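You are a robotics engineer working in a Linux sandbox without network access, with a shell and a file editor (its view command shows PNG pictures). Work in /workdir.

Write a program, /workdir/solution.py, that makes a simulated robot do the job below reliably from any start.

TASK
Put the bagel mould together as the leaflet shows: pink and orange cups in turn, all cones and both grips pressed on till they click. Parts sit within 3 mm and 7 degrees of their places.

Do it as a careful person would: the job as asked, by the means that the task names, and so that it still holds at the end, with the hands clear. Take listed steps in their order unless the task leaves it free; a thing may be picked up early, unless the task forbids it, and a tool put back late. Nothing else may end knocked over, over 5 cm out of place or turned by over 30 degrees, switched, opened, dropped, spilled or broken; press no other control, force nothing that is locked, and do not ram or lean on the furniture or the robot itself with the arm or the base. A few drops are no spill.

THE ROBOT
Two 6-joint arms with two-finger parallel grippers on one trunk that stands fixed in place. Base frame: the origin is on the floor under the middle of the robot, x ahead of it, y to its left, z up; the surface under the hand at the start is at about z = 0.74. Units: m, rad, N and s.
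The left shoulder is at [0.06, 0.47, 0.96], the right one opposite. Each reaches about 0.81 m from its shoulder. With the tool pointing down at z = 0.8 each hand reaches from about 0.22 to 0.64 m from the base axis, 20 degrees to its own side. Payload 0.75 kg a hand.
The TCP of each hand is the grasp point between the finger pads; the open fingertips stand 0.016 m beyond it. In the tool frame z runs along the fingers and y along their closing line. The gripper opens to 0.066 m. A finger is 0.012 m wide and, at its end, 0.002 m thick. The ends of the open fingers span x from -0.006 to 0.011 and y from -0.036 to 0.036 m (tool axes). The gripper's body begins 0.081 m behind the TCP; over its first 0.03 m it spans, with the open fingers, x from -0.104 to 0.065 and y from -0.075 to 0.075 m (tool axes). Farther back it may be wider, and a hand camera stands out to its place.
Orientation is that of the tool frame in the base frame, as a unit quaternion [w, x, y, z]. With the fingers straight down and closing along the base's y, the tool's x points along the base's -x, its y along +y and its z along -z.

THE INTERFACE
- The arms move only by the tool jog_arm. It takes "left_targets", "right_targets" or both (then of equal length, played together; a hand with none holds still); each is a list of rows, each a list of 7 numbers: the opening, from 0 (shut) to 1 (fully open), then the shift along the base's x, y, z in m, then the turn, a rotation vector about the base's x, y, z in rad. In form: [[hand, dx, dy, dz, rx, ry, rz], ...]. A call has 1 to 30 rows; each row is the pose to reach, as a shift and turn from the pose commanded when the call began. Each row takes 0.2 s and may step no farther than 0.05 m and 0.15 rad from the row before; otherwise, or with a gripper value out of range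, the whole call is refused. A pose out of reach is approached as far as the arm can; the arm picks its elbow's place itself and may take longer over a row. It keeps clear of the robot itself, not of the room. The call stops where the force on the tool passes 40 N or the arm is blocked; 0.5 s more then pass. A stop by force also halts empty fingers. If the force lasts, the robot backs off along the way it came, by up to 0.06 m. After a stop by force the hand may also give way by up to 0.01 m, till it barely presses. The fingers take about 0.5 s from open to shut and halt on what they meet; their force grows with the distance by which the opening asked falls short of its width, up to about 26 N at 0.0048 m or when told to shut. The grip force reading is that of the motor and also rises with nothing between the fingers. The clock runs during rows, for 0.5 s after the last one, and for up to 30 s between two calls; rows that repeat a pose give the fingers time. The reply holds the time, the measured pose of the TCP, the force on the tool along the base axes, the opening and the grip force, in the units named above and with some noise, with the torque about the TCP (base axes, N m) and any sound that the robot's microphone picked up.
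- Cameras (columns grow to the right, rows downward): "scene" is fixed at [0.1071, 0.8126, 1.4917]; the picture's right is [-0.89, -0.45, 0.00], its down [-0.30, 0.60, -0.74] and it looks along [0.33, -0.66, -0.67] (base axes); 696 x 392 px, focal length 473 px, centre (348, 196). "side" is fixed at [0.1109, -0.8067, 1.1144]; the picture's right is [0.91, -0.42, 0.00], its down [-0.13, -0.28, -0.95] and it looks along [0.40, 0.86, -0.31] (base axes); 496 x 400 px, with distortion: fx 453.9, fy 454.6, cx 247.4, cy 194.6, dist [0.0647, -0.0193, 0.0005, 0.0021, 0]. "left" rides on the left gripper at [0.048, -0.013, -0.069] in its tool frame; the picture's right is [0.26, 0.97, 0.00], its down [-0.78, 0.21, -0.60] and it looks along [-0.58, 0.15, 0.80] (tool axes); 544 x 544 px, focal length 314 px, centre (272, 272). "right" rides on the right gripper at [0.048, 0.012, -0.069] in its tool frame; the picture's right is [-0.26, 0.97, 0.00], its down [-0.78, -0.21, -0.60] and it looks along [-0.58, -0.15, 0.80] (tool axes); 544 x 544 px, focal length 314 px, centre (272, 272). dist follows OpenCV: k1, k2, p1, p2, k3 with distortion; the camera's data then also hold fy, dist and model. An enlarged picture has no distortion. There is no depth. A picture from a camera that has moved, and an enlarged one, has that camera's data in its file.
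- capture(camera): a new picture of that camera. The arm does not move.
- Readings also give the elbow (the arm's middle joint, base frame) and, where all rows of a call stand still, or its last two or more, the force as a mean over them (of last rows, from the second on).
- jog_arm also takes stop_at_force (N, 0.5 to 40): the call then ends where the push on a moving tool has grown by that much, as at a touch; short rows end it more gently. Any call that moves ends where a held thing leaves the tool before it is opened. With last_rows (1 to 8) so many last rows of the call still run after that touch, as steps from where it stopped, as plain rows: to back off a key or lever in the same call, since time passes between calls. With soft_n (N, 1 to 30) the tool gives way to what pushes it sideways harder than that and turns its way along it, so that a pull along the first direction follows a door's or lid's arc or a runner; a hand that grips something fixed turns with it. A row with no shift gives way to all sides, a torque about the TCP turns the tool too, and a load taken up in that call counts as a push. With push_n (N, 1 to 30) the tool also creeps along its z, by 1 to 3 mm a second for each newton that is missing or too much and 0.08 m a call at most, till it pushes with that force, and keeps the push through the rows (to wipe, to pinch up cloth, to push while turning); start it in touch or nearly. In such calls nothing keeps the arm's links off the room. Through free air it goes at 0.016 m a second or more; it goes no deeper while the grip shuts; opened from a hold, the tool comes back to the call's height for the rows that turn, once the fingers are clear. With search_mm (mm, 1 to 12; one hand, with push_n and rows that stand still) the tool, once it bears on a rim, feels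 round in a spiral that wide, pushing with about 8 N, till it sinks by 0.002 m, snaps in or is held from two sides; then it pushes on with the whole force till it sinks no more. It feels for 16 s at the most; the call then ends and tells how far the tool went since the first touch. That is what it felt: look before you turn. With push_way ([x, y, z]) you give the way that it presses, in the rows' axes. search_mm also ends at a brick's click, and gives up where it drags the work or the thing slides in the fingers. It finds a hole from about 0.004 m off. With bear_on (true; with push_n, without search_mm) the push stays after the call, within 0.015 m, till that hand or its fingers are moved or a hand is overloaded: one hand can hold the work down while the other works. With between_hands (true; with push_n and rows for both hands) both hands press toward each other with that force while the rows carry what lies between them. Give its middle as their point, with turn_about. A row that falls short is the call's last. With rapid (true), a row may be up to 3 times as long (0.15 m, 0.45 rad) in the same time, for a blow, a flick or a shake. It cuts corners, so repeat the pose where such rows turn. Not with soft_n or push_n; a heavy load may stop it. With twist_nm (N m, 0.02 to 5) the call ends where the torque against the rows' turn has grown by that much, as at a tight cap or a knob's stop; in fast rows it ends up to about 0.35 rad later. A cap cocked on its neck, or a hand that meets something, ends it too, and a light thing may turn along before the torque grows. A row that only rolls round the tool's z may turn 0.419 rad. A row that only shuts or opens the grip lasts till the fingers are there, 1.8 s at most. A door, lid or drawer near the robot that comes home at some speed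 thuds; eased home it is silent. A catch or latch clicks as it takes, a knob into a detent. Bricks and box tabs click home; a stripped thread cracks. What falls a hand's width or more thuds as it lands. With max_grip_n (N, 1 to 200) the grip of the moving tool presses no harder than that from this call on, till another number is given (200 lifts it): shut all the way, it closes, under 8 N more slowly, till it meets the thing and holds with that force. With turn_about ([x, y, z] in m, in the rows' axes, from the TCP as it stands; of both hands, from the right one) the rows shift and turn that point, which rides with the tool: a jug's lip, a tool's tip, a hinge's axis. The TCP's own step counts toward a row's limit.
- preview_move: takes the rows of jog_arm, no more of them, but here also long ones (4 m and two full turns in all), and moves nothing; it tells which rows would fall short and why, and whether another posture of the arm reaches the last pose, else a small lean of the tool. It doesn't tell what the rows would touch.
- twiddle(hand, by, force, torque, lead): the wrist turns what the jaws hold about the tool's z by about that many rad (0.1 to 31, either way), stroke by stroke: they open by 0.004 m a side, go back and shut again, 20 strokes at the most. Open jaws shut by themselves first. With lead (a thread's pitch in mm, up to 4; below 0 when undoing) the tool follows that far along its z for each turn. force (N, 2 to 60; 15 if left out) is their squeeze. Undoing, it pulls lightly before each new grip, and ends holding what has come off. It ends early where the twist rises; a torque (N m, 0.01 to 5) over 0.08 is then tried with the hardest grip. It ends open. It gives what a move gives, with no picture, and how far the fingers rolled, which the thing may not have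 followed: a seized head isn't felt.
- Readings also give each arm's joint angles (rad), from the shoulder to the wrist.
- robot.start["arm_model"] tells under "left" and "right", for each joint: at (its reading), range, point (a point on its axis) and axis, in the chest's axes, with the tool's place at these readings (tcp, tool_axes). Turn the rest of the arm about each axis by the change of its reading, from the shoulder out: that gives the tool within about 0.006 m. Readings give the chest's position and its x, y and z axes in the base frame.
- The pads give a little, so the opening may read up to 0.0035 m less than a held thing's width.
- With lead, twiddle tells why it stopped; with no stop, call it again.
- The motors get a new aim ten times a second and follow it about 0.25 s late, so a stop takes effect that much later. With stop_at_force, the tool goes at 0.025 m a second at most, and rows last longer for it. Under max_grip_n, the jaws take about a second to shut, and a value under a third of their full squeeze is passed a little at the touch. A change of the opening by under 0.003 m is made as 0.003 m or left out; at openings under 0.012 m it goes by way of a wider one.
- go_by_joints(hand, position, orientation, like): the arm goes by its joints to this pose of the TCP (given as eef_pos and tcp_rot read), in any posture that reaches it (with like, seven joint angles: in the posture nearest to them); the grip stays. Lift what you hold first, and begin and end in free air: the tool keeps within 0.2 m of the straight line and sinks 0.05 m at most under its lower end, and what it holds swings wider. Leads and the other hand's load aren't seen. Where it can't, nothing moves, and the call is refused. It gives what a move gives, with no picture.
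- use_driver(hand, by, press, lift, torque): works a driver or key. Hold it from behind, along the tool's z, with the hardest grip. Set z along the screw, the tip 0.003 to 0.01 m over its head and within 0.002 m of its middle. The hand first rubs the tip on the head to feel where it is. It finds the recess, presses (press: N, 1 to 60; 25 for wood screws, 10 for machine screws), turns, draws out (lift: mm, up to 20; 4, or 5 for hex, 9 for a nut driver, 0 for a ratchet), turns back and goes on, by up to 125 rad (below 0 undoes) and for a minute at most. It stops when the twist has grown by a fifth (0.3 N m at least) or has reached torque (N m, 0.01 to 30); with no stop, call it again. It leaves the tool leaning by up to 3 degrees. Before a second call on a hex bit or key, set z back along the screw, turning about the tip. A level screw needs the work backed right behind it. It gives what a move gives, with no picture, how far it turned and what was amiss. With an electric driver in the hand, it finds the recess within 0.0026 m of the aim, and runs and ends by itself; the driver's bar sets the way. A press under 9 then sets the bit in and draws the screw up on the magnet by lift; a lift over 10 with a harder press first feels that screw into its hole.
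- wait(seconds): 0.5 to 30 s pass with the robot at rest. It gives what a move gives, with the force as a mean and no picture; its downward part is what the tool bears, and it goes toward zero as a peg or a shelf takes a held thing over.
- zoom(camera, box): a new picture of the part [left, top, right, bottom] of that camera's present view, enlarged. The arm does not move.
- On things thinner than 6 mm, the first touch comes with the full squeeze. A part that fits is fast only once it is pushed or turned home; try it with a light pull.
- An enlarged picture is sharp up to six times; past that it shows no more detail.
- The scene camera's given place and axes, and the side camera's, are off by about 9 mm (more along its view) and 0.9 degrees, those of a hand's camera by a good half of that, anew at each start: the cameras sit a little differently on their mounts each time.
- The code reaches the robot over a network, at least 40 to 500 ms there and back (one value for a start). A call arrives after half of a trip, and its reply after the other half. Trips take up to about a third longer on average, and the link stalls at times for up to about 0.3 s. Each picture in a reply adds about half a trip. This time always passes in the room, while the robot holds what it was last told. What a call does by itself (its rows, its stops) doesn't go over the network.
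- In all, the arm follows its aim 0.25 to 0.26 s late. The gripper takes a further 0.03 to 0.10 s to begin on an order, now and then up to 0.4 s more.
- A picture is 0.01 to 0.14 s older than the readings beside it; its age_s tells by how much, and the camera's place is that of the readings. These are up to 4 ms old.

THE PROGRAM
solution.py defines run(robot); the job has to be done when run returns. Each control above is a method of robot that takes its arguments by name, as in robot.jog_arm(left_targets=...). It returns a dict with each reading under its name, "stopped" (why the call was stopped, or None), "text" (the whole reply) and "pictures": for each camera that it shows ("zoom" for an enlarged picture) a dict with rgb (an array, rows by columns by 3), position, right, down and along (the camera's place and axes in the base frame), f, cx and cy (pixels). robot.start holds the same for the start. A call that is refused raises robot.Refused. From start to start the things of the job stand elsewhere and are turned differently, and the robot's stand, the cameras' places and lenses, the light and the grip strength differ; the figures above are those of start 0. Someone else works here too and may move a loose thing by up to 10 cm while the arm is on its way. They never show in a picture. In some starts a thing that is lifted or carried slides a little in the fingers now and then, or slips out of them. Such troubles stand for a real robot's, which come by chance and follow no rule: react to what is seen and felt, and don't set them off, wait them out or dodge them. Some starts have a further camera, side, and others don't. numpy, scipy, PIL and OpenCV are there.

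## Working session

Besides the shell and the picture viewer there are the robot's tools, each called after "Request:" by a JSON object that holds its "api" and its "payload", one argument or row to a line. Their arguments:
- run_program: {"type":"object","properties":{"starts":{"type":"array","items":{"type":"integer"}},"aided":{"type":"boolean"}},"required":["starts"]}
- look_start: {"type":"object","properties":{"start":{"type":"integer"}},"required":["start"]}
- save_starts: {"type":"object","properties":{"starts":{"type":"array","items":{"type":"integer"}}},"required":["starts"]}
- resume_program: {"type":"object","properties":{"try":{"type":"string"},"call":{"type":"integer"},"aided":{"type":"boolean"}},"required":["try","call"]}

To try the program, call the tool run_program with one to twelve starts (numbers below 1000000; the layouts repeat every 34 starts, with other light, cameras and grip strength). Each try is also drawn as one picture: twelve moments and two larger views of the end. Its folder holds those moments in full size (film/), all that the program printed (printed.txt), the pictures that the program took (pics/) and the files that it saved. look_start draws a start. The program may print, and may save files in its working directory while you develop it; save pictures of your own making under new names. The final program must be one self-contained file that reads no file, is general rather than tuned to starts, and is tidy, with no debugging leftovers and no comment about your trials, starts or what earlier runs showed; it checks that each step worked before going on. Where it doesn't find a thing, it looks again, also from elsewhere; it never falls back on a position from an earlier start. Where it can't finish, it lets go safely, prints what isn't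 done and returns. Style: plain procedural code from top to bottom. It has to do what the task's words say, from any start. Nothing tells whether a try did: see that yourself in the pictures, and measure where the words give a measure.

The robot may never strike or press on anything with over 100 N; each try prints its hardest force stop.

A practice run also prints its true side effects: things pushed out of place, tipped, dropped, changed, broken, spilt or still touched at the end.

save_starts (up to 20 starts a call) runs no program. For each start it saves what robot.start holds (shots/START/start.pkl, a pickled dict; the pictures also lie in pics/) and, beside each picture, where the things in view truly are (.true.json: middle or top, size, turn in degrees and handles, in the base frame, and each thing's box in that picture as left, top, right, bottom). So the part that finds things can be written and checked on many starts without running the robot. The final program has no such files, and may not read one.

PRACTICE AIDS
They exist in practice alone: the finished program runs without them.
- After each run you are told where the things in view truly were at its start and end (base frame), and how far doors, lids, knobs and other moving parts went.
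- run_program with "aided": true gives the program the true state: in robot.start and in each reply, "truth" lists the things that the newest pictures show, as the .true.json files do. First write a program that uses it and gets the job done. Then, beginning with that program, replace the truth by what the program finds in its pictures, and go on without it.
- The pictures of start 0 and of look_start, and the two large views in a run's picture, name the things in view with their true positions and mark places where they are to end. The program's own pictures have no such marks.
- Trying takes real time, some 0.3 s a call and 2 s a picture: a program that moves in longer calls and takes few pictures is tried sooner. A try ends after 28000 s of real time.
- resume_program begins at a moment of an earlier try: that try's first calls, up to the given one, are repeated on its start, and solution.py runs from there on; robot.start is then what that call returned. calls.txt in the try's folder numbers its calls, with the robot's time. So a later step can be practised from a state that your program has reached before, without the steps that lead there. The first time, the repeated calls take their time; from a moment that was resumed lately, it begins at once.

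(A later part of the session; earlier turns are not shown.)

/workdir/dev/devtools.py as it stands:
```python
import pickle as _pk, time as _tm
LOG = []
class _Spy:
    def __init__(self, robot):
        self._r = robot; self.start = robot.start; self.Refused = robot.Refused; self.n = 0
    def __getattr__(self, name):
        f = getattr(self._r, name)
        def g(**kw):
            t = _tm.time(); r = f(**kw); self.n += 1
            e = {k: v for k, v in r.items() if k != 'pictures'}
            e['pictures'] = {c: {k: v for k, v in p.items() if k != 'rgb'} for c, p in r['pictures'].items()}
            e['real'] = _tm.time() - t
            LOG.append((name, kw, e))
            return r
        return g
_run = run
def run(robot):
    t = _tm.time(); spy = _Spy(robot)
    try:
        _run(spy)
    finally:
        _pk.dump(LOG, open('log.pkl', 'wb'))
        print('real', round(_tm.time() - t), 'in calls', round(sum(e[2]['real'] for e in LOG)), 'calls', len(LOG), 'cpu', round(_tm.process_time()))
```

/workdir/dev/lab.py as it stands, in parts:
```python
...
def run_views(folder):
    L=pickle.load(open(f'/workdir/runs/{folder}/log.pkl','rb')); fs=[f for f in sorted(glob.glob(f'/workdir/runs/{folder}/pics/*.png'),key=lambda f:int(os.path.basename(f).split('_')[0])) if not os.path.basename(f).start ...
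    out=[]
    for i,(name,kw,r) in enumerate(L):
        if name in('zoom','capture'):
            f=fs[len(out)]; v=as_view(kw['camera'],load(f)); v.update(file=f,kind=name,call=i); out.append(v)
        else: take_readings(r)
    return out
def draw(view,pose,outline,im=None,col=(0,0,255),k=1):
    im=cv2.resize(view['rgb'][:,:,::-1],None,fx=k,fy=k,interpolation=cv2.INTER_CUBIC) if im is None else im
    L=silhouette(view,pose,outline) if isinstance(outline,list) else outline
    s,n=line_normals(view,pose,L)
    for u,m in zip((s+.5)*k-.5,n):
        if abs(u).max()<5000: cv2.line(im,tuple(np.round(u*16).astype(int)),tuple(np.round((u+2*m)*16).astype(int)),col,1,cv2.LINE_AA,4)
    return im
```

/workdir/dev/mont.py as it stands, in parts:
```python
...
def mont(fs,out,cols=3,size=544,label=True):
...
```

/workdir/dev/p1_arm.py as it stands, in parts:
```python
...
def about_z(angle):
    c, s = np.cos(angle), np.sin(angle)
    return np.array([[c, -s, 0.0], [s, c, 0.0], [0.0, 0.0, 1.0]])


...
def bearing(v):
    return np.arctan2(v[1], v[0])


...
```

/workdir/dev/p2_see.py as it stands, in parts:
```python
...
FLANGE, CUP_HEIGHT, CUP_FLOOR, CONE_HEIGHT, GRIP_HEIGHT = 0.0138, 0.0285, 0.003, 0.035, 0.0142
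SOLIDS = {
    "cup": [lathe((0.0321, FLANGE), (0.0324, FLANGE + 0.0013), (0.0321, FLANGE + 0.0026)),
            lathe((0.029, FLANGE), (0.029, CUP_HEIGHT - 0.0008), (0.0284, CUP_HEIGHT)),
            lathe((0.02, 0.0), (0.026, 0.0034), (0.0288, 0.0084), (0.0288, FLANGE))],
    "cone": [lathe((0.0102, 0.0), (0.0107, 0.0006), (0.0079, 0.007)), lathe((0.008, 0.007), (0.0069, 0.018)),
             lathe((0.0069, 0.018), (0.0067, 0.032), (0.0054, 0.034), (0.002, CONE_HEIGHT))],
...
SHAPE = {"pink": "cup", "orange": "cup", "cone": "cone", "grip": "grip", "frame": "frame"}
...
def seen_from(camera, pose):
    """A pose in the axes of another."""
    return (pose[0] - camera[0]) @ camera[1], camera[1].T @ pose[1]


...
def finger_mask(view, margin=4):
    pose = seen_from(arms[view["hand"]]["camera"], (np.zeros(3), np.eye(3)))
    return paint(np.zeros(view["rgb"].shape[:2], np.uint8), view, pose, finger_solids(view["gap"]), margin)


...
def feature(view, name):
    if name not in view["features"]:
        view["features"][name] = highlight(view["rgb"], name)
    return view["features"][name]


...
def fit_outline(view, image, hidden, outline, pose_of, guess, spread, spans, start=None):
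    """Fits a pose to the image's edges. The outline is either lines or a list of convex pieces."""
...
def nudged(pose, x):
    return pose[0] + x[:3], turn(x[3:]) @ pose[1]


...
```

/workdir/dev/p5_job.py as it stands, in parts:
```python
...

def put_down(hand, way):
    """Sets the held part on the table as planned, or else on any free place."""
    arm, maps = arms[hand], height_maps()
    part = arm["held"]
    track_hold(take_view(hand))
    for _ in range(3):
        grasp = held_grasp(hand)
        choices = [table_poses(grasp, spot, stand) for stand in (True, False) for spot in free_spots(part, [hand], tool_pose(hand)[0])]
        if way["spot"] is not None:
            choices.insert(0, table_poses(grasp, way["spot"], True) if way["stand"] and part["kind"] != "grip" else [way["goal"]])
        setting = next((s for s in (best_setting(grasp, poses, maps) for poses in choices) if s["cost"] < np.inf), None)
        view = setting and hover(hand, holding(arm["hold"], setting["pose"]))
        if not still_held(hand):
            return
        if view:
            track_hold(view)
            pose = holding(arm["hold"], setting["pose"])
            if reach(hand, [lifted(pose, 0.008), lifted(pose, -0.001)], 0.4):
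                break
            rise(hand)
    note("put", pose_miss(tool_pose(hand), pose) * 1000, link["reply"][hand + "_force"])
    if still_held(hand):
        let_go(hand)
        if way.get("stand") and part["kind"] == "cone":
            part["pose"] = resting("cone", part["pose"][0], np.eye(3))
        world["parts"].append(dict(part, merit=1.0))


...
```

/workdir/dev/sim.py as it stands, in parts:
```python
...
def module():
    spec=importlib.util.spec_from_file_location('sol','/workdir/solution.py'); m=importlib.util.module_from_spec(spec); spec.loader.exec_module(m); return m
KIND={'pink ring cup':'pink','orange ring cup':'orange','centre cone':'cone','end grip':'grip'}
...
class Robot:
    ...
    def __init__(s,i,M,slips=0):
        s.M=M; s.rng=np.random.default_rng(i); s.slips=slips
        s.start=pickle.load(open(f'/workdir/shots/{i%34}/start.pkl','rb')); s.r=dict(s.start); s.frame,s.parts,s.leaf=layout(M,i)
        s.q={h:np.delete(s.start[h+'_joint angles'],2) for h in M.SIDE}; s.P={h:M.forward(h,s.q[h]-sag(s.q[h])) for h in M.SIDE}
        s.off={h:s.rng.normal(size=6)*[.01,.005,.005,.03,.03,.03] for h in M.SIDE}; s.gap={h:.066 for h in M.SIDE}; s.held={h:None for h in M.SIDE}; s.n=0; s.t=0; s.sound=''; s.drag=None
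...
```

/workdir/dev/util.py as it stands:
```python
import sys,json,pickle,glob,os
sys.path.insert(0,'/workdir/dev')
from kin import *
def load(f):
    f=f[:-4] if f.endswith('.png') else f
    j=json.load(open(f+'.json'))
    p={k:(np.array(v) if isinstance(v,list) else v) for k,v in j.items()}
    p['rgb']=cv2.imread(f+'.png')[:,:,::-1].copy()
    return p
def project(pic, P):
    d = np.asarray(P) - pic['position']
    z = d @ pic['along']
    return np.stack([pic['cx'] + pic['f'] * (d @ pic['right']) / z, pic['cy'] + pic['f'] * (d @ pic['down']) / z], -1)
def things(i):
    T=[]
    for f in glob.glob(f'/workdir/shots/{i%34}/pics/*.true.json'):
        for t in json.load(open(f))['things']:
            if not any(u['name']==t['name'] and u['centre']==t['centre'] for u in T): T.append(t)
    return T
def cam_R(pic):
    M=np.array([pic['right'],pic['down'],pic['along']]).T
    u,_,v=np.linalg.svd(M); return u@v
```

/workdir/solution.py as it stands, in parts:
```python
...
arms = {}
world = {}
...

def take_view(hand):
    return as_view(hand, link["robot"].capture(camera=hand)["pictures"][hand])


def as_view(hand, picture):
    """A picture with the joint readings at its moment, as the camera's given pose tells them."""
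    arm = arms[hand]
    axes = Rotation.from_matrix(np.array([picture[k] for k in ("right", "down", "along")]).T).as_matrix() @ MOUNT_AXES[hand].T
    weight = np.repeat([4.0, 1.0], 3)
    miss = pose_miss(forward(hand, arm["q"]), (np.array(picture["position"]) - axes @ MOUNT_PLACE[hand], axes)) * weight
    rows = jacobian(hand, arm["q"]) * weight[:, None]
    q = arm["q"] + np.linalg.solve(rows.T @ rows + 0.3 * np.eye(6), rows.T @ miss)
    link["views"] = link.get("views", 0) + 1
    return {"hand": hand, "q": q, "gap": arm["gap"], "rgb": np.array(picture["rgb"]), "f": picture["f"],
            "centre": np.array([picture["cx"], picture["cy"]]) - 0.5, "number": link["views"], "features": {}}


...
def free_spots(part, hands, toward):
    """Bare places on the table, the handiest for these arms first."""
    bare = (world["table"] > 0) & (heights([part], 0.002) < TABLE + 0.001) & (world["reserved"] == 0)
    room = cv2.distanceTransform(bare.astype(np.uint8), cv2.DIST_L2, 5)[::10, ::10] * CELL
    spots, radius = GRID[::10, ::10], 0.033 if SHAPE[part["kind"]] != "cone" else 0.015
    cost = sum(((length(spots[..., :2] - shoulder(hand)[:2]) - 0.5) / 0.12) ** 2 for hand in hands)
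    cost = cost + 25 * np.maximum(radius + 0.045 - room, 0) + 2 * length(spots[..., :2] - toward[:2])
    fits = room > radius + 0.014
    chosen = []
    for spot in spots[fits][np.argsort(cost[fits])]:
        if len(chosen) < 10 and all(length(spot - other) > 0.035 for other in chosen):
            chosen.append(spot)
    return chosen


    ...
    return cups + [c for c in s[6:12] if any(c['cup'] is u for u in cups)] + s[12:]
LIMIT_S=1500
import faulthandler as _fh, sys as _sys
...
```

```bash
cd /workdir/runs; for s in 6 27 3 18 30; do echo == $s; grep -vE "settle|calibration|fingers" 009_start$s/notes.txt | cut -c1-110 | head -75 | awk '/PLAN grip/{g++} g<2'; done; cat ../dev/mont.py
```

```text
== 6
44/111s PLAN pink right [319.7 176.1] 0.72 58.00 1.22 to [445.2 -154.6]
48/129s seen [-2.0 -0.0 0.9] 0.81
54/135s PLAN pink right [317.7 176.0] 0.62 58.00 1.03 to [445.2 -154.6]
56/137s seen [0.3 -0.0 0.7] 0.72
58/140s down [-0.6 1.3 0.3 4.6 2.0 1.9] [-2.3 -6.5 1.5]
59/143s gap 46.10 7.80
61/146s PLAN pink right [318.0 176.0] 0.62 58.00 1.02 to [445.2 -154.6]
63/147s seen [1.0 -0.4 -0.7] 0.74
69/155s down [0.9 -0.1 0.7 -2.4 -0.5 1.3] [-1.6 -4.4 1.7]
70/158s gap 48.60 6.80
72/160s PLAN pink right [318.9 175.6] 0.62 58.00 1.04 to [445.2 -154.6]
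74/161s seen [0.0 0.1 0.4] 0.78
77/166s down [-0.2 -0.0 1.3 -1.7 1.7 -2.9] [-2.3 -7.2 2.4]
78/168s gap 48.60 6.90
80/170s PLAN orange right [320.0 44.8] 0.25 58.00 0.04 to [446.1 -71.0]
82/173s seen [-2.2 0.8 0.2] 0.87
85/177s down [-2.4 -1.6 -2.1 -4.1 3.2 0.8] [-2.5 -3.4 0.9]
86/179s gap 53.10 6.00
89/183s hold [-2.0 -0.0 1.8 -0.2 2.2 -0.0] 0.19 0.72
90/183s hold [-2.0 0.0 1.9 -0.3 2.5 0.0] 0.19 0.72
92/186s hold [-2.1 -0.0 1.9 -0.3 1.9 -0.0] 0.19 0.72
93/188s put [-1.6 0.3 0.2 4.6 2.0 -1.6] [0.5 -1.9 3.7]
96/192s PLAN orange right [321.6 -20.4] 0.25 58.00 0.02 to [446.1 -71.0]
98/194s seen [-0.4 0.1 0.3] 0.87
100/197s down [0.7 0.6 0.2 0.9 -3.6 -0.4] [-0.6 -2.0 1.2]
101/200s gap 46.70 8.00
103/203s PLAN orange right [321.3 -20.3] 0.25 58.00 0.02 to [446.1 -71.0]
105/204s seen [-0.0 0.3 -0.1] 0.87
111/213s down [-0.2 0.8 0.1 -1.4 1.0 3.4] [1.3 0.9 1.8]
112/214s gap 53.40 6.00
115/219s hold [-1.3 0.0 1.3 -0.3 -1.5 -0.1] 0.16 0.74
116/219s hold [-1.3 0.0 1.3 -0.2 -1.1 -0.1] 0.17 0.74
118/222s hold [-1.2 0.0 1.3 -0.3 -6.8 -0.0] 0.15 0.74
119/223s put [-1.5 -1.5 -3.5 -2.9 4.2 -4.6] [0.2 -0.3 1.2]
122/227s PLAN orange right [321.5 -18.5] 0.25 58.00 0.02 to [446.1 -71.0]
124/229s seen [1.0 -0.1 -3.4] 0.87
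126/232s down [0.4 -0.4 -0.3 0.7 -2.0 -1.0] [-3.4 -3.9 1.4]
127/235s gap 47.70 7.60
129/238s PLAN grip right [342.0 -173.3] 0.00 20.00 1.08 to [486.4 -219.0]
131/240s seen [-1.8 -0.3 -0.7] 0.78
134/244s down [0.8 0.7 1.7 3.9 0.8 -0.9] [-3.1 -1.8 1.8]
135/245s gap 18.20 33.00
138/249s hold [-1.3 0.4 2.6 4.9 -49.8 -7.9] 0.79 0.63
138/249s frame [-1.1 -0.7 -1.6 -1.7 -0.1 1.3] 0.77 69.15
140/251s hold [-0.0 -0.0 0.1 3.2 -18.1 -5.3] 0.89 0.63
140/251s frame [-0.2 0.6 -1.9 -0.8 1.1 -2.0] 0.81 55.26
142/254s in 0.01 [-1.3 -0.2 -10.5 -3.1 -3.1 7.8] [2.5 1.5 1.9] False
143/255s in 0.00 [-1.3 -1.2 -8.2 -1.8 10.6 -4.5] [0.6 -0.3 11.4] False
146/258s hold [0.1 0.0 0.0 3.1 -53.5 -0.0] 0.85 0.63
146/258s frame [0.3 -0.3 -1.6 -2.5 0.2 2.5] 0.82 85.64
148/260s hold [0.1 0.1 -0.4 2.0 -7.2 -1.3] 0.87 0.64
148/260s frame [0.2 0.0 -1.6 -1.3 0.1 -2.5] 0.73 43.97
153/265s in 0.01 [-0.3 0.6 -8.9 1.4 2.0 -0.8] [1.2 1.4 8.8] False
154/266s in 0.00 [-0.6 0.3 -8.9 -0.4 3.7 4.0] [-5.8 -5.0 11.9] False
157/270s hold [-0.0 -0.0 0.3 1.7 -6.9 0.2] 0.83 0.64
157/270s frame [0.1 -0.0 -1.4 -2.7 0.4 3.3] 0.83 86.72
159/272s hold [0.0 0.0 -0.3 1.0 1.1 0.5] 0.89 0.63
159/272s frame [-0.2 0.0 -1.8 -1.6 -0.2 -3.7] 0.72 44.04
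162/275s in 0.01 [1.1 1.1 -6.7 3.2 -6.5 -2.4] [-4.4 -2.0 0.9] False
163/276s in 0.00 [0.1 0.0 -3.0 1.7 -2.8 -5.7] [-2.3 -1.3 1.4] False
164/277s in 0.00 [-1.6 -0.5 -1.4 -2.2 7.2 -3.3] [-0.3 -0.7 8.7] False
165/279s press [-1.2 -0.6 -1.2 0.7 8.6 -1.4] [-0.3 -0.6 9.9] False
166/280s press [-1.6 -0.7 -0.9 -1.1 12.6 0.7] [3.0 1.6 13.2] False
167/281s press [-0.8 -0.2 0.6 0.5 10.1 0.6] [4.9 4.2 14.0] False
168/282s press [-0.7 -0.5 1.1 -2.2 10.7 1.4] [5.5 3.6 19.3] False
169/284s press [-0.3 -0.3 1.3 -1.4 9.8 -0.6] [6.5 4.1 21.1] False
170/285s press [0.2 -0.3 1.4 -1.7 7.4 2.9] [6.1 2.7 22.0] False
174/288s hold [0.3 0.1 -1.6 -7.4 -10.9 12.6] 0.79 0.64
174/288s frame [-0.8 1.0 0.0 0.1 0.1 -9.5] 0.10 8.93
175/288s hold [-0.1 -0.0 -0.3 -5.6 21.9 8.6] 0.89 0.64
177/291s hold [-0.6 -1.0 -1.4 3.0 21.7 -7.3] 0.35 0.73
178/293s put [-7.3 -1.8 -12.7 -12.2 31.1 20.6] [-6.9 -0.2 12.4]
== 27
44/110s PLAN pink right [332.0 52.4] 0.25 58.00 0.05 to [475.2 -139.6]
46/118s seen [-0.1 0.4 0.6] 0.88
50/124s down [-0.5 -0.0 0.7 1.2 -1.1 -0.5] [0.7 0.9 1.5]
51/127s gap 51.20 7.20
54/131s hold [-0.5 0.1 1.2 -0.4 -4.5 -0.1] 0.14 0.75
55/131s hold [-0.4 0.0 1.0 -0.2 -4.5 -0.1] 0.15 0.75
57/135s hold [-0.4 -0.0 1.1 -0.2 -6.1 -0.1] 0.13 0.75
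58/138s put [3.0 0.1 1.1 2.2 -3.9 -1.4] [-2.0 0.4 1.9]
61/142s PLAN pink right [556.9 -380.1] 0.25 58.00 0.03 to [475.2 -139.6]
63/143s seen [-1.4 3.7 -0.3] 0.88
67/149s down [0.7 -0.4 -1.0 2.3 1.7 -2.4] [1.5 0.2 0.9]
68/153s gap 45.60 9.80
70/156s PLAN pink right [555.5 -376.4] 0.25 58.00 0.02 to [475.2 -139.6]
72/157s seen [-2.0 2.7 -0.2] 0.87
76/164s down [-0.5 -0.5 -0.8 -2.4 0.4 -3.7] [1.3 -0.2 1.3]
77/165s gap 53.20 6.00
80/170s hold [-1.6 0.0 1.4 -0.0 -3.6 0.0] 0.19 0.73
81/170s hold [-1.6 0.0 1.3 0.0 -3.8 0.0] 0.21 0.73
83/173s hold [-1.6 0.0 1.5 -0.2 -6.6 -0.1] 0.16 0.73
84/175s put [0.1 -0.7 0.8 -2.6 -1.3 0.6] [0.8 0.8 1.1]
87/179s PLAN pink right [559.9 -379.3] 0.25 58.00 0.03 to [475.2 -139.6]
89/181s seen [-0.7 0.0 -0.9] 0.88
92/186s down [0.6 -0.6 1.8 -1.7 -2.1 4.6] [0.7 0.7 1.5]
93/188s gap 54.40 7.00
96/192s hold [-1.1 0.2 2.2 -0.3 -0.5 -0.2] 0.15 0.76
97/192s hold [-1.1 0.1 1.9 -0.2 -2.0 -0.2] 0.17 0.76
99/196s hold [-1.0 0.0 1.7 -0.3 -4.9 -0.2] 0.16 0.75
100/199s put [0.8 -1.4 1.7 -2.3 -1.3 -0.1] [-1.8 0.0 1.6]
103/203s PLAN orange left [346.0 201.6] 0.62 58.00 0.38 to [477.6 -56.0]
107/212s seen [-2.8 -2.0 -0.5] 0.87
112/219s down [0.2 0.4 -1.4 5.6 0.2 2.0] [-3.1 1.6 2.5]
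113/222s gap 47.60 8.00
115/225s PLAN orange left [343.3 199.6] 0.62 58.00 0.32 to [477.6 -56.0]
117/227s seen [1.5 -1.5 0.1] 0.88
123/236s down [3.4 0.2 1.0 6.1 -11.6 -1.9] [-0.4 -0.7 2.0]
124/237s gap 52.00 5.80
127/244s hold [-1.7 0.1 1.9 -0.2 8.9 -0.1] 0.19 0.72
128/244s hold [-1.7 0.0 2.0 -0.2 4.1 -0.1] 0.19 0.72
130/248s hold [-1.8 -0.0 2.3 -0.2 -7.7 -0.0] 0.18 0.72
131/250s put [0.4 0.4 -2.3 3.8 -3.3 1.5] [-2.7 2.9 1.9]
134/254s PLAN orange right [319.6 59.5] 0.25 58.00 0.16 to [477.6 -56.0]
137/263s seen [1.7 1.3 -1.8] 0.89
140/267s down [-0.7 -1.3 0.2 2.1 0.1 4.5] [-2.4 -4.4 1.2]
141/270s gap 46.80 7.80
143/273s PLAN orange right [321.3 60.8] 0.25 58.00 0.02 to [477.6 -56.0]
145/274s seen [2.6 3.0 0.0] 0.89
150/282s down [-0.3 0.5 1.2 3.7 0.8 -4.1] [-0.5 0.4 2.4]
151/283s gap 52.00 7.90
154/288s hold [-2.4 -0.0 1.1 -0.1 -6.8 -0.1] 0.15 0.74
155/288s hold [-2.5 0.1 1.2 -0.1 -1.6 -0.1] 0.15 0.74
157/291s hold [-2.5 0.0 1.3 -0.3 -8.1 -0.1] 0.13 0.74
158/293s put [-1.0 0.3 -3.5 -1.1 1.4 -2.5] [-0.6 0.3 1.8]
161/297s PLAN grip right [450.8 -426.3] 0.00 20.00 1.11 to [515.2 -204.7]
163/301s seen [0.1 0.1 0.3] 0.88
166/305s down [1.1 -0.8 0.2 -1.2 0.6 7.0] [1.2 0.2 1.6]
167/307s gap 18.40 32.80
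170/313s hold [-0.9 0.2 1.8 6.1 -62.9 -8.3] 0.84 0.64
170/313s frame [-0.2 -0.3 -0.4 0.6 0.2 1.7] 0.76 35.70
172/315s hold [0.1 0.0 -1.2 -2.9 41.4 10.0] 0.95 0.68
172/315s frame [0.2 -0.3 -0.5 0.2 -0.1 3.9] 0.67 24.05
174/318s in 0.01 [-0.0 0.0 -6.8 0.7 1.9 -2.2] [7.5 3.6 -1.9] False
175/319s in 0.00 [0.4 0.5 -3.6 2.6 0.6 4.4] [-4.8 -2.5 1.3] False
176/321s in 0.00 [-1.9 -0.3 -0.7 0.6 -1.5 2.7] [-6.4 -3.5 3.0] False
177/322s press [-2.8 -1.2 -0.7 -3.9 2.8 1.7] [-0.3 -1.4 8.5] False
178/323s press [-2.8 -1.2 -0.7 -3.9 2.8 1.7] [1.3 0.9 13.7] False
179/324s press [-2.4 -0.9 0.6 -2.9 1.1 -0.2] [-0.7 -1.0 17.3] False
180/326s press [-2.1 -0.8 1.2 -2.9 1.1 -0.2] [-2.5 -0.1 18.7] False
181/327s press [-2.5 -1.0 1.2 -3.9 2.9 -0.2] [4.2 1.4 26.4] False
182/328s press [-2.5 -1.0 1.2 -3.9 2.9 -0.2] [1.9 0.2 27.8] False
186/332s hold [-0.0 0.1 -0.1 2.6 1.2 6.8] 0.91 0.70
186/332s frame [0.1 1.4 0.1 0.0 -0.0 -7.7] 0.21 9.93
187/332s hold [-0.0 -0.0 -0.0 2.2 2.6 1.0] 0.91 0.70
189/336s hold [0.0 -0.0 -0.0 2.8 0.0 -2.4] 0.93 0.69
190/338s put [-5.4 4.1 -19.4 1.4 31.1 8.9] [-5.9 -1.4 18.0]
== 3
44/119s PLAN pink left [321.9 281.8] 0.25 58.00 0.07 to [389.2 45.7]
47/132s seen [1.1 -1.7 0.6] 0.88
53/142s PLAN pink left [322.9 280.2] 0.25 58.00 0.04 to [389.2 45.7]
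55/144s seen [-0.2 0.1 -0.1] 0.88
59/150s down [0.4 -0.6 -1.0 -1.3 -3.0 -6.7] [0.4 0.3 2.1]
60/152s gap 48.40 8.70
62/155s PLAN pink left [322.8 280.3] 0.25 58.00 0.04 to [389.2 45.7]
64/157s seen [0.3 0.7 0.3] 0.89
67/162s down [1.6 -0.1 0.5 -3.9 -2.4 1.0] [0.5 -0.1 2.1]
68/164s gap 51.10 8.30
71/168s hold [-1.4 -0.1 1.4 0.4 -3.0 0.1] 0.15 0.73
72/168s hold [-1.4 -0.1 1.5 0.4 -3.1 0.1] 0.15 0.73
74/173s hold [-1.3 -0.0 1.2 0.2 -4.4 0.1] 0.14 0.73
75/175s put [0.8 1.4 0.3 4.6 1.8 8.7] [0.6 -0.7 1.4]
78/179s PLAN pink left [539.2 258.5] 0.25 58.00 0.03 to [389.2 45.7]
80/181s seen [0.1 0.9 0.6] 0.88
82/184s down [1.4 -0.3 0.6 -2.9 -9.0 -0.2] [-3.6 1.8 1.2]
83/186s gap 51.00 7.80
85/189s PLAN orange left [609.5 432.4] 0.25 58.00 0.03 to [392.2 129.2]
87/192s seen [-0.5 -0.8 1.1] 0.88
90/197s down [0.2 0.7 0.2 -1.8 2.9 1.6] [2.0 -0.5 2.1]
91/199s gap 51.70 7.60
94/204s hold [-0.8 -0.0 1.3 0.3 -3.9 0.1] 0.14 0.75
95/204s hold [-0.8 -0.1 1.3 0.3 -4.9 0.1] 0.14 0.75
97/209s hold [-0.8 -0.1 1.4 0.4 -5.4 0.1] 0.13 0.75
98/211s put [-0.5 0.5 0.5 0.8 -4.8 -1.1] [-1.4 1.3 1.5]
101/215s PLAN orange left [540.4 379.5] 0.25 58.00 0.03 to [392.2 129.2]
103/217s seen [-0.3 -0.1 0.6] 0.87
107/224s down [-0.5 -0.2 -1.1 1.8 5.5 -0.8] [0.3 -0.1 1.9]
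108/226s gap 48.90 8.80
110/229s PLAN orange left [540.2 379.4] 0.25 58.00 0.03 to [392.2 129.2]
112/230s seen [-0.6 -0.5 0.2] 0.87
116/237s down [0.8 0.1 0.2 0.9 -9.1 -3.0] [-4.2 0.5 2.1]
117/239s gap 49.10 6.10
119/242s PLAN orange left [539.6 378.9] 0.25 58.00 0.03 to [392.2 129.2]
121/244s seen [0.6 0.1 -0.1] 0.87
123/248s down [-0.3 -0.5 1.5 -1.8 3.8 -5.3] [-3.5 -0.9 1.9]
124/249s gap 51.00 4.80
126/252s PLAN grip right [483.2 -80.2] 0.25 20.00 7.09 to [440.0 -60.0 0.0]
129/262s seen [-0.2 -1.2 -0.2] 0.90
133/269s down [0.2 -0.8 -0.9 -1.4 -1.3 0.6] [-0.4 -0.3 1.1]
134/270s gap 18.60 22.80
136/272s hold [-0.6 0.0 0.3 3.4 -20.0 -4.9] 0.73 0.64
139/283s hold [-0.5 -0.4 1.0 6.0 -35.2 -6.3] 0.89 0.64
140/286s put [-1.6 -1.2 0.5 -1.9 6.8 -4.8] [-0.5 -1.2 2.5]
== 18
44/117s PLAN pink left [411.3 239.3] 0.25 58.00 0.09 to [420.8 40.9]
48/132s seen [-1.3 1.1 -0.8] 0.88
53/140s down [1.1 0.2 -0.4 0.6 -2.8 2.8] [0.2 -0.4 2.6]
54/142s gap 50.70 7.20
56/145s PLAN pink left [409.9 240.5] 0.25 58.00 0.04 to [420.8 40.9]
58/147s seen [-1.4 0.4 -0.2] 0.87
64/156s down [0.2 0.3 -0.3 -3.0 -0.7 0.7] [0.0 -0.3 0.8]
65/158s gap 47.90 6.90
67/162s PLAN pink left [408.5 240.8] 0.25 58.00 0.04 to [420.8 40.9]
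69/163s seen [-0.3 0.0 0.3] 0.88
72/168s down [-0.3 0.7 0.7 3.7 -1.2 1.4] [0.1 0.0 1.9]
73/170s gap 49.80 7.40
75/174s PLAN pink left [408.2 240.9] 0.25 58.00 0.03 to [420.8 40.9]
77/175s seen [0.9 -0.0 -0.2] 0.88
81/182s down [1.1 -1.3 -0.3 -4.9 -0.8 -4.5] [1.2 -0.2 1.5]
82/184s gap 50.50 7.80
84/187s PLAN orange left [372.0 348.3] 0.45 58.00 0.14 to [460.2 -32.9]
86/189s seen [-0.9 -2.1 -2.1] 0.88
91/197s down [1.1 -0.8 -0.8 -1.4 -1.4 -5.6] [1.5 -0.8 2.1]
92/200s gap 48.80 7.30
94/203s PLAN orange left [371.1 346.2] 0.45 58.00 0.14 to [460.2 -32.9]
96/205s seen [-1.8 0.0 0.1] 0.89
99/210s down [-0.5 0.7 -0.0 1.1 4.6 1.7] [0.6 -1.0 1.2]
100/212s gap 52.80 6.40
104/221s hold [-2.2 -0.1 1.7 0.2 7.2 0.0] 0.14 0.75
105/221s hold [-2.1 -0.1 1.6 0.1 6.5 -0.0] 0.14 0.75
107/225s hold [-2.1 -0.1 1.5 0.0 8.3 -0.0] 0.13 0.75
108/228s put [-1.1 2.3 -4.1 5.6 5.7 5.3] [-1.8 0.2 1.6]
111/232s PLAN orange left [561.3 337.5] 0.45 58.00 0.10 to [460.2 -32.9]
113/233s seen [-0.1 -0.1 -5.7] 0.89
119/243s down [2.8 -0.7 -0.4 1.6 -3.2 0.9] [0.4 -1.0 2.0]
120/245s gap 49.20 7.30
122/248s PLAN orange left [561.1 337.4] 0.45 58.00 0.10 to [460.2 -32.9]
124/250s seen [-2.0 2.8 0.1] 0.89
130/259s down [-0.8 0.6 -1.5 2.3 1.4 2.4] [0.3 -0.5 1.4]
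131/261s gap 50.50 7.80
133/264s PLAN grip right [436.1 -311.0] -0.30 20.00 1.39 to [566.7 -143.3]
138/277s not seen
== 30
44/110s PLAN pink left [304.9 209.4] 0.25 58.00 0.09 to [368.5 1.2]
47/123s seen [-1.4 -0.3 0.6] 0.88
50/127s down [-0.1 0.2 -0.6 -1.7 -2.0 -0.4] [-0.6 1.2 1.3]
51/128s gap 51.50 9.40
54/133s hold [-1.6 -0.0 2.0 0.3 -9.0 -0.1] 0.17 0.75
55/133s hold [-1.7 -0.0 2.0 0.3 -8.5 -0.1] 0.17 0.75
57/136s hold [-1.4 -0.0 1.6 0.3 -6.7 -0.0] 0.17 0.74
58/138s put [-0.6 0.6 1.0 -3.1 -8.9 -4.7] [-6.5 1.8 1.6]
61/143s PLAN pink left [540.5 239.5] 0.25 58.00 0.03 to [368.5 1.2]
63/144s seen [0.9 0.4 0.2] 0.89
66/148s down [1.2 -0.3 0.0 -1.8 -4.2 3.3] [1.4 0.3 2.2]
67/149s gap 51.80 8.10
70/154s hold [-1.4 0.0 1.5 0.2 -4.2 0.1] 0.15 0.75
71/154s hold [-1.3 -0.0 1.4 0.2 -5.0 0.0] 0.16 0.74
73/157s hold [-1.2 -0.0 1.3 0.2 -6.3 0.1] 0.14 0.74
74/159s put [1.8 -0.8 -0.6 -1.8 -5.6 1.1] [-1.9 1.1 1.4]
77/163s PLAN pink left [538.1 180.8] 0.25 58.00 0.02 to [368.5 1.2]
79/164s seen [0.8 0.1 -1.3] 0.89
85/173s down [-2.2 0.0 -3.0 2.5 5.9 -4.9] [-0.3 -0.2 1.9]
86/174s gap 51.10 9.90
89/178s hold [-1.8 -0.0 1.5 0.3 -8.8 -0.1] 0.15 0.76
90/178s hold [-1.7 0.0 1.6 0.2 -8.7 -0.1] 0.15 0.76
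92/182s hold [-1.6 -0.0 1.3 0.3 -7.9 -0.0] 0.15 0.77
93/183s put [-1.0 1.5 -3.2 2.5 -0.6 1.1] [0.7 -1.0 1.0]
96/187s PLAN pink left [541.0 178.5] 0.25 58.00 0.02 to [368.5 1.2]
98/189s seen [0.3 0.7 -3.8] 0.88
101/193s down [-0.1 0.2 -1.3 -2.7 2.0 -0.7] [-2.8 1.1 1.3]
102/194s gap 48.60 9.80
104/197s PLAN orange left [434.4 220.3] 0.25 58.00 0.04 to [403.1 77.2]
106/199s seen [1.5 1.0 -0.1] 0.89
109/204s down [-1.3 1.4 -2.1 5.5 11.1 5.2] [-1.5 1.0 2.1]
110/206s gap 46.80 8.30
112/210s PLAN orange left [435.9 221.3] 0.25 58.00 0.02 to [403.1 77.2]
114/211s seen [1.5 -1.7 -0.1] 0.89
120/219s down [0.4 -1.6 1.2 -1.9 0.4 -2.1] [1.3 0.2 1.4]
121/221s gap 49.30 8.20
123/223s PLAN orange left [437.4 219.6] 0.25 58.00 0.02 to [403.1 77.2]
125/225s seen [-1.4 1.1 0.0] 0.88
127/228s down [-2.2 -0.4 -2.0 0.3 9.3 -1.5] [0.8 -0.9 1.2]
128/229s gap 50.40 5.80
130/233s PLAN orange left [436.0 220.7] 0.25 58.00 0.02 to [403.1 77.2]
132/234s seen [1.1 -1.5 -0.1] 0.89
135/238s down [-1.2 0.2 -1.2 3.7 7.5 -2.7] [1.7 -1.2 0.9]
136/239s gap 50.80 4.60
138/242s PLAN grip right [406.2 -294.6] 0.62 20.00 1.75 to [596.2 -56.6]
141/248s seen [-0.4 -0.4 -1.0] 0.90
144/252s down [0.8 -0.6 -1.1 -3.5 -3.4 -0.1] [-0.7 0.9 0.6]
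145/254s gap 18.70 23.80
148/260s hold [0.4 0.2 -1.9 1.1 1.7 1.0] 0.70 0.59
148/260s frame [1.2 1.1 -0.4 -0.9 -1.8 -1.4] 0.92 91.11
150/262s hold [0.2 -0.3 -0.2 2.3 -8.3 0.1] 0.78 0.60
150/262s frame [0.1 -0.3 -0.5 -0.3 -1.8 0.8] 0.82 66.54
152/264s in 0.01 [0.5 0.7 -7.1 3.8 1.5 0.6] [1.0 1.6 1.6] False
153/265s in 0.00 [-1.1 -1.0 -4.5 -0.9 3.2 0.0] [-8.0 -5.7 1.9] False
154/266s in 0.00 [-1.4 -1.4 -3.8 -13.4 1.6 -0.5] [2.4 -0.1 6.5] False
155/268s press [-0.9 -0.9 -2.2 -11.8 -3.0 9.0] [-0.4 0.1 13.4] False
156/269s press [-1.2 -0.2 -1.9 -7.8 -1.7 9.1] [6.5 4.8 13.5] False
157/270s press [-0.8 -1.0 -2.8 -12.4 0.1 5.5] [11.9 7.9 16.3] False
158/271s press [-0.6 -0.5 -2.0 -10.3 -0.3 6.0] [10.4 8.3 21.8] False
159/272s press [-0.4 -0.5 -1.9 -10.0 -1.2 5.5] [12.0 8.6 25.3] False
160/274s press [-0.5 -0.2 -1.7 -9.2 -2.9 9.2] [5.6 4.6 28.5] False
164/277s hold [-0.1 -0.2 0.3 -1.0 -19.0 1.6] 0.78 0.61
164/277s frame [-2.8 -1.2 1.0 0.5 0.3 21.1] 0.07 7.00
165/277s hold [-0.0 -0.0 0.0 -1.4 0.4 0.7] 0.79 0.61
168/282s hold [0.1 -0.0 -1.1 7.4 58.7 -7.8] 0.94 0.61
169/284s put [-1.2 0.1 -0.6 4.5 0.9 2.7] [-4.3 -0.9 3.0]
import sys,cv2,numpy as np,os
def mont(fs,out,cols=3,size=544,label=True):
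    ims=[]
    for f in fs:
        im=cv2.imread(f) if isinstance(f,str) else f
        s=size/max(im.shape[:2]); im=cv2.resize(im,None,fx=s,fy=s,interpolation=cv2.INTER_AREA if s<1 else cv2.INTER_LINEAR)
        im=im[:size,:size]
        im=cv2.copyMakeBorder(im,0,size-im.shape[0],0,size-im.shape[1],0)
        if label and isinstance(f,str): cv2.putText(im,os.path.basename(f)[:-4],(4,14),0,.5,(0,255,255),1)
        ims.append(im)
    while len(ims)%cols: ims.append(np.zeros_like(ims[0]))
    cv2.imwrite(out,np.vstack([np.hstack(ims[i:i+cols]) for i in range(0,len(ims),cols)]),[cv2.IMWRITE_JPEG_QUALITY,88])
if __name__=='__main__':
    mont(sys.argv[3:],'/workdir/v/a.jpg',int(sys.argv[1]),int(sys.argv[2]))
```

```bash
cd /workdir/dev; cat > ev.py <<'E'
import pickle,glob,sys
for d in sorted(glob.glob('/workdir/runs/%s*'%sys.argv[1])):
    L=pickle.load(open(d+'/log.pkl','rb'))
    print(d.split('/')[-1],[(i+1,r.get('heard') or str(r['stopped'])[:70]) for i,(n,kw,r) in enumerate(L) if r.get('heard') or r.get('stopped')])
E
python3 ev.py 009; cd ../runs/009_start12/pics; python3 ../../../dev/mont.py 3 500 121_left.png 129_left.png 132_left.png 169_right.png 171_right.png 183_right.png
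```

```text
009_start12 [(150, 'snap'), (157, 'pop'), (180, 'snap')]
009_start18 [(169, 'snap')]
009_start27 [(179, 'snap'), (188, 'pop')]
009_start3 [(168, 'snap'), (178, 'stopped in row 6 (left hand): the arm was blocked; the commanded pose '), (180, 'pop')]
009_start30 [(156, 'snap'), (166, 'pop')]
009_start6 [(170, 'snap'), (176, 'pop')]
```

View /workdir/v/a.jpg

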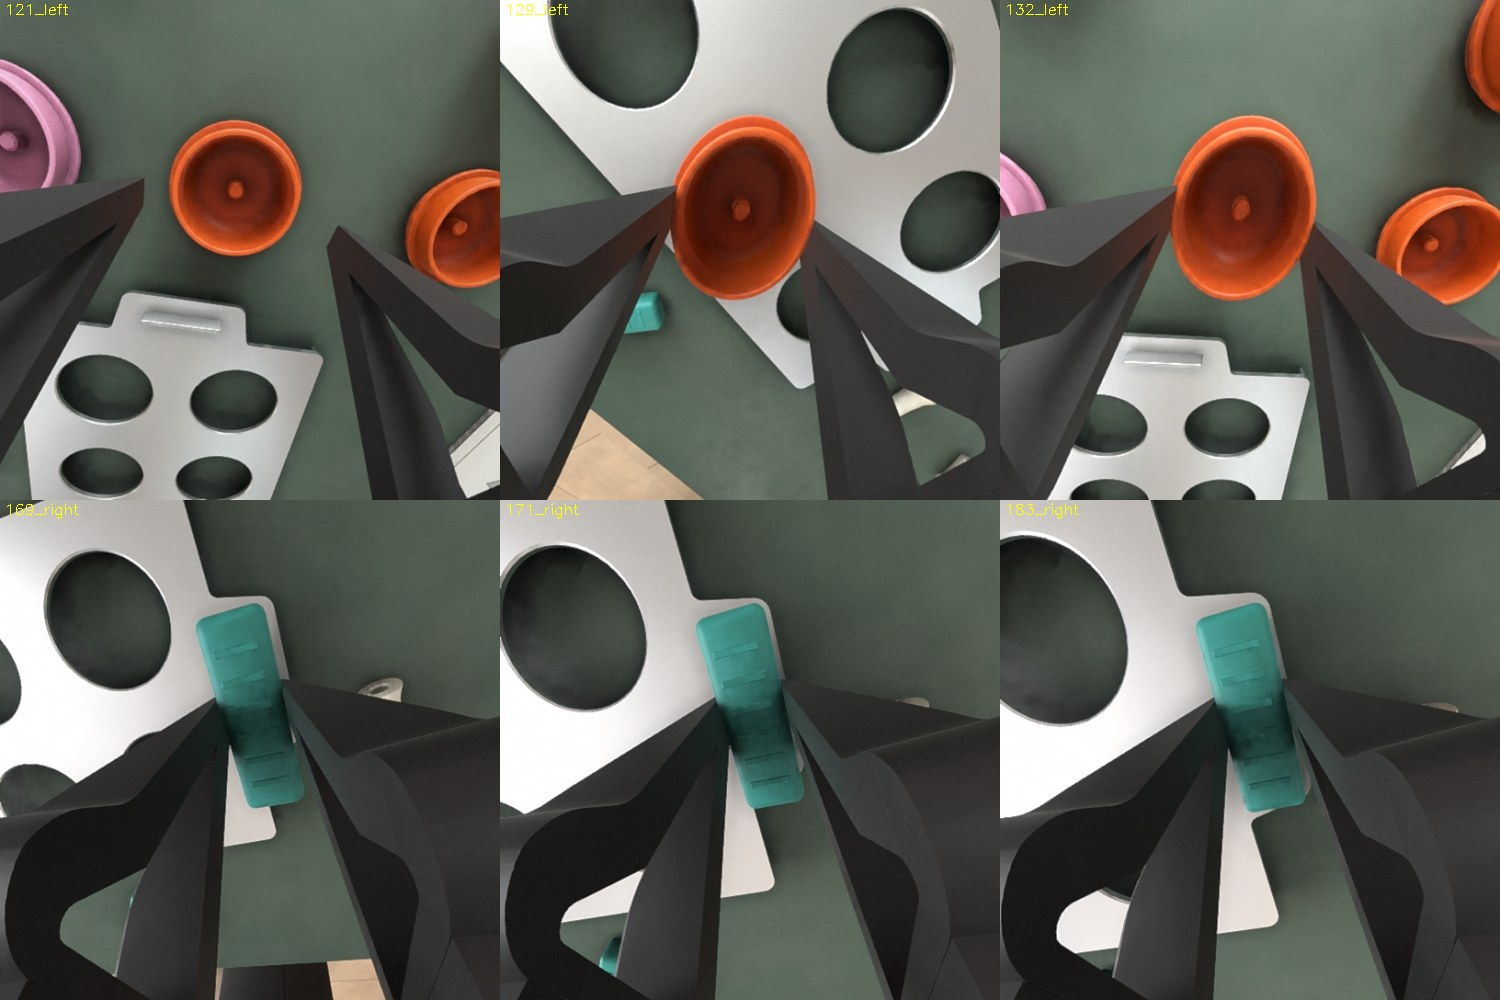

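```bash
cd /workdir/dev; cat > replay.py <<'E'
# replays a run offline and keeps the program's state at every picture
import sys,os,glob,pickle,copy,numpy as np,cv2
sys.path.insert(0,'/workdir/dev')
from util import load
class Done(BaseException): pass
def replay(name):
    d='/workdir/runs/'+name; cache='/tmp/rp_%s.pkl'%name
    if os.path.exists(cache): return pickle.load(open(cache,'rb'))
    src=open(d+'/solution.py').read().split('LIMIT_S=')[0]; G={}; exec(compile(src,'sol','exec'),G); G['note']=lambda *a:None
    L=pickle.load(open(d+'/log.pkl','rb')); fs=[f for f in sorted(glob.glob(d+'/pics/*.png'),key=lambda f:int(os.path.basename(f).split('_')[0])) if not os.path.basename(f).startswith('000')]
    snaps=[]; st=dict(i=0,p=0)
    class R:
        class Refused(Exception): pass
        start=pickle.load(open(d+'/start.pkl','rb'))
        def __getattr__(s,name):
            def g(**kw):
                if st['i']>=len(L) or L[st['i']][0]!=name: raise Done
                r=dict(L[st['i']][2]); st['i']+=1
                if name in('capture','zoom'):
                    c=list(r['pictures'])[0]; r['pictures']={c:dict(r['pictures'][c],rgb=cv2.imread(fs[st['p']])[:,:,::-1].copy())}; st['p']+=1
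                return r
            return g
    tv=G['take_view']
    def take_view(*a,**k):
        v=tv(*a,**k); w={k:x for k,x in G['world'].items() if k not in('table','room','reserved')}
        snaps.append(dict(call=st['i'],file=fs[st['p']-1],view={k:x for k,x in v.items() if k not in('rgb','features')},state=copy.deepcopy((G['arms'],w)),by=[sys._getframe(i).f_code.co_name for i in (1,2)])); return v
    G['take_view']=take_view
    try: G['run'](R())
    except Done: print('diverged at',st['i'],'of',len(L))
    out=dict(snaps=snaps,maps={k:G['world'].get(k) for k in('table','room','reserved')}); pickle.dump(out,open(cache,'wb')); return out
if __name__=='__main__':
    for n in sys.argv[1:]: replay(n)
E
cat >> lab.py <<'E'
from replay import replay
NOTES=[]
def note(*a): NOTES.append(a)
def restore(rp,snap):
    import copy
    a,w=copy.deepcopy(snap['state']); arms.clear(); arms.update(a); world.clear(); world.update(w); world.update(rp['maps'])
    return dict(snap['view'],rgb=cv2.imread(snap['file'])[:,:,::-1].copy(),features={})
E
python3 - <<'E'
s=open('/workdir/dev/devtools.py').read()
s=s.replace("    t = _tm.time(); spy","    _pk.dump({k: v for k, v in robot.start.items() if k != 'pictures'}, open('start.pkl', 'wb'))\n    t = _tm.time(); spy")
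open('/workdir/dev/devtools.py','w').write(s)
import pickle,glob,numpy as np
# the earlier runs did not keep their start reading: same start number, so use the saved one
for d in glob.glob('/workdir/runs/009_*'):
    n=int(d.split('start')[1]); s=pickle.load(open(f'/workdir/shots/{n}/start.pkl','rb')); s.pop('pictures'); pickle.dump(s,open(d+'/start.pkl','wb'))
E
(python3 replay.py 009_start12 009_start6 009_start3 & python3 replay.py 009_start27 009_start18 009_start30; wait) 2>&1 | tail
```

```text
Not done: ['pink', 'pink', 'pink', 'orange', 'orange', 'orange', 'cone', 'cone', 'cone', 'cone', 'cone', 'cone', 'grip', 'grip']
Not done: ['pink', 'pink', 'pink', 'orange', 'orange', 'orange', 'cone', 'cone', 'cone', 'cone', 'cone', 'cone', 'grip', 'grip']
Not done: ['pink', 'pink', 'pink', 'orange', 'orange', 'orange', 'cone', 'cone', 'cone', 'cone', 'cone', 'cone', 'grip', 'grip']
Not done: ['pink', 'pink', 'pink', 'orange', 'orange', 'orange', 'cone', 'cone', 'cone', 'cone', 'cone', 'cone', 'grip', 'grip']
Not done: ['pink', 'pink', 'pink', 'orange', 'orange', 'orange', 'cone', 'cone', 'cone', 'cone', 'cone', 'cone', 'grip', 'grip']
Not done: ['pink', 'pink', 'pink', 'orange', 'orange', 'orange', 'cone', 'cone', 'cone', 'cone', 'cone', 'cone', 'grip', 'grip']
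```

```bash
cd /workdir/dev; cat > h1.py <<'E'
exec(open('lab.py').read())
ims=[]
for n in (12,6,3,27,18,30):
    rp=replay('009_start%d'%n)
    for s in rp['snaps']:
        v=s['view']; a=s['state'][0][v['hand']]
        if a['held'] is None or SHAPE[a['held']['kind']]!='cup' or s['by'][1]!='put_down' : continue
        v=restore(rp,s); arm=arms[v['hand']]; hold=arm['hold']; 
        spin=bearing(hold[1].T@np.array([0,1,0.]))-np.pi/2; hold=(hold[0],hold[1]@about_z(spin))
        best=None
        def pieces(e,f):
            out=[]
            for P in SOLIDS['cup']:
                w=np.interp(P[:,2],[0,FLANGE+.002,CUP_HEIGHT],[f,f,1])[:,None]; out.append(P*(1+w*np.array([e[0],-e[1],0])))
            return out
        for f in (1,):
          for ex in np.arange(0.02,.2,.02):
            for ey in np.arange(0.02,.2,.02):
                r=fit_outline(v,feature(v,'cup'),finger_mask(v,3),pieces((ex,ey),f),lambda x:seen_from(arm['camera'],nudged(hold,x)),np.zeros(6),[.003,.0007,.001,.01,.02,.001],(9,5,3,2))
                if best is None or r['share']>best[0]: best=(r['share'],ex,ey,f,r['x'])
        print(n,s['call'],'gap %.1f'%(v['gap']*1e3),'(58-gap)/58 %.3f'%((.058-v['gap'])/.058),np.round(best[:4],2),np.round(best[4]*1e3,1))
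        ims.append(draw(v,seen_from(arm['camera'],nudged(hold,best[4])),pieces(best[1:3],best[3]),k=2,col=(255,255,0))[180:760,260:840])
mont(ims[:6],'/workdir/v/a.jpg',3,500)
E
timeout 500 python3 h1.py
```

```text
12 106 gap 43.3 (58-gap)/58 0.253 [0.75 0.04 0.18 1.  ] [-1.4  0.4  4.8 -0.2  1.9  0. ]
6 92 gap 44.2 (58-gap)/58 0.238 [0.65 0.04 0.18 1.  ] [-3.4 -0.1  3.6 -0.   4.9 -0. ]
6 118 gap 44.5 (58-gap)/58 0.233 [0.89 0.06 0.18 1.  ] [-3.1 -0.1  4.2 -2.6  0.8  0. ]
3 74 gap 43.6 (58-gap)/58 0.248 [0.62 0.06 0.18 1.  ] [-3.   0.1  2.7  1.3 -1.  -0. ]
3 97 gap 44.2 (58-gap)/58 0.238 [0.95 0.06 0.18 1.  ] [-2.7  0.8  4.4  3.1 -0.2 -0. ]
27 57 gap 43.6 (58-gap)/58 0.248 [0.9  0.04 0.18 1.  ] [-1.3 -0.5  2.7  4.9 10.5 -0.1]
27 83 gap 44.0 (58-gap)/58 0.241 [0.61 0.06 0.18 1.  ] [-3.4  0.1  2.8 -1.1 -2.9  0. ]
27 99 gap 44.8 (58-gap)/58 0.228 [0.94 0.04 0.18 1.  ] [-2.2 -0.3  3.7 -1.5 -3.2  0. ]
27 130 gap 44.4 (58-gap)/58 0.234 [0.67 0.04 0.18 1.  ] [-3.   0.3  3.9 -2.4 -2.8  0.1]
27 157 gap 43.2 (58-gap)/58 0.255 [0.95 0.08 0.16 1.  ] [-5.1 -0.5  5.6 -2.9  2.2  0. ]
18 107 gap 44.3 (58-gap)/58 0.236 [0.95 0.08 0.16 1.  ] [ -4.9   0.8   5.7  -0.7 -12.8   0. ]
30 57 gap 44.3 (58-gap)/58 0.236 [0.95 0.06 0.18 1.  ] [-3.7  0.4  5.4  1.1 -2.2 -0. ]
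30 73 gap 43.9 (58-gap)/58 0.243 [0.94 0.06 0.18 1.  ] [-3.3  0.5  4.8  1.7 -4.  -0. ]
30 92 gap 44.3 (58-gap)/58 0.236 [0.95 0.06 0.18 1.  ] [-3.7  0.6  4.9  1.2 -2.3 -0. ]
```

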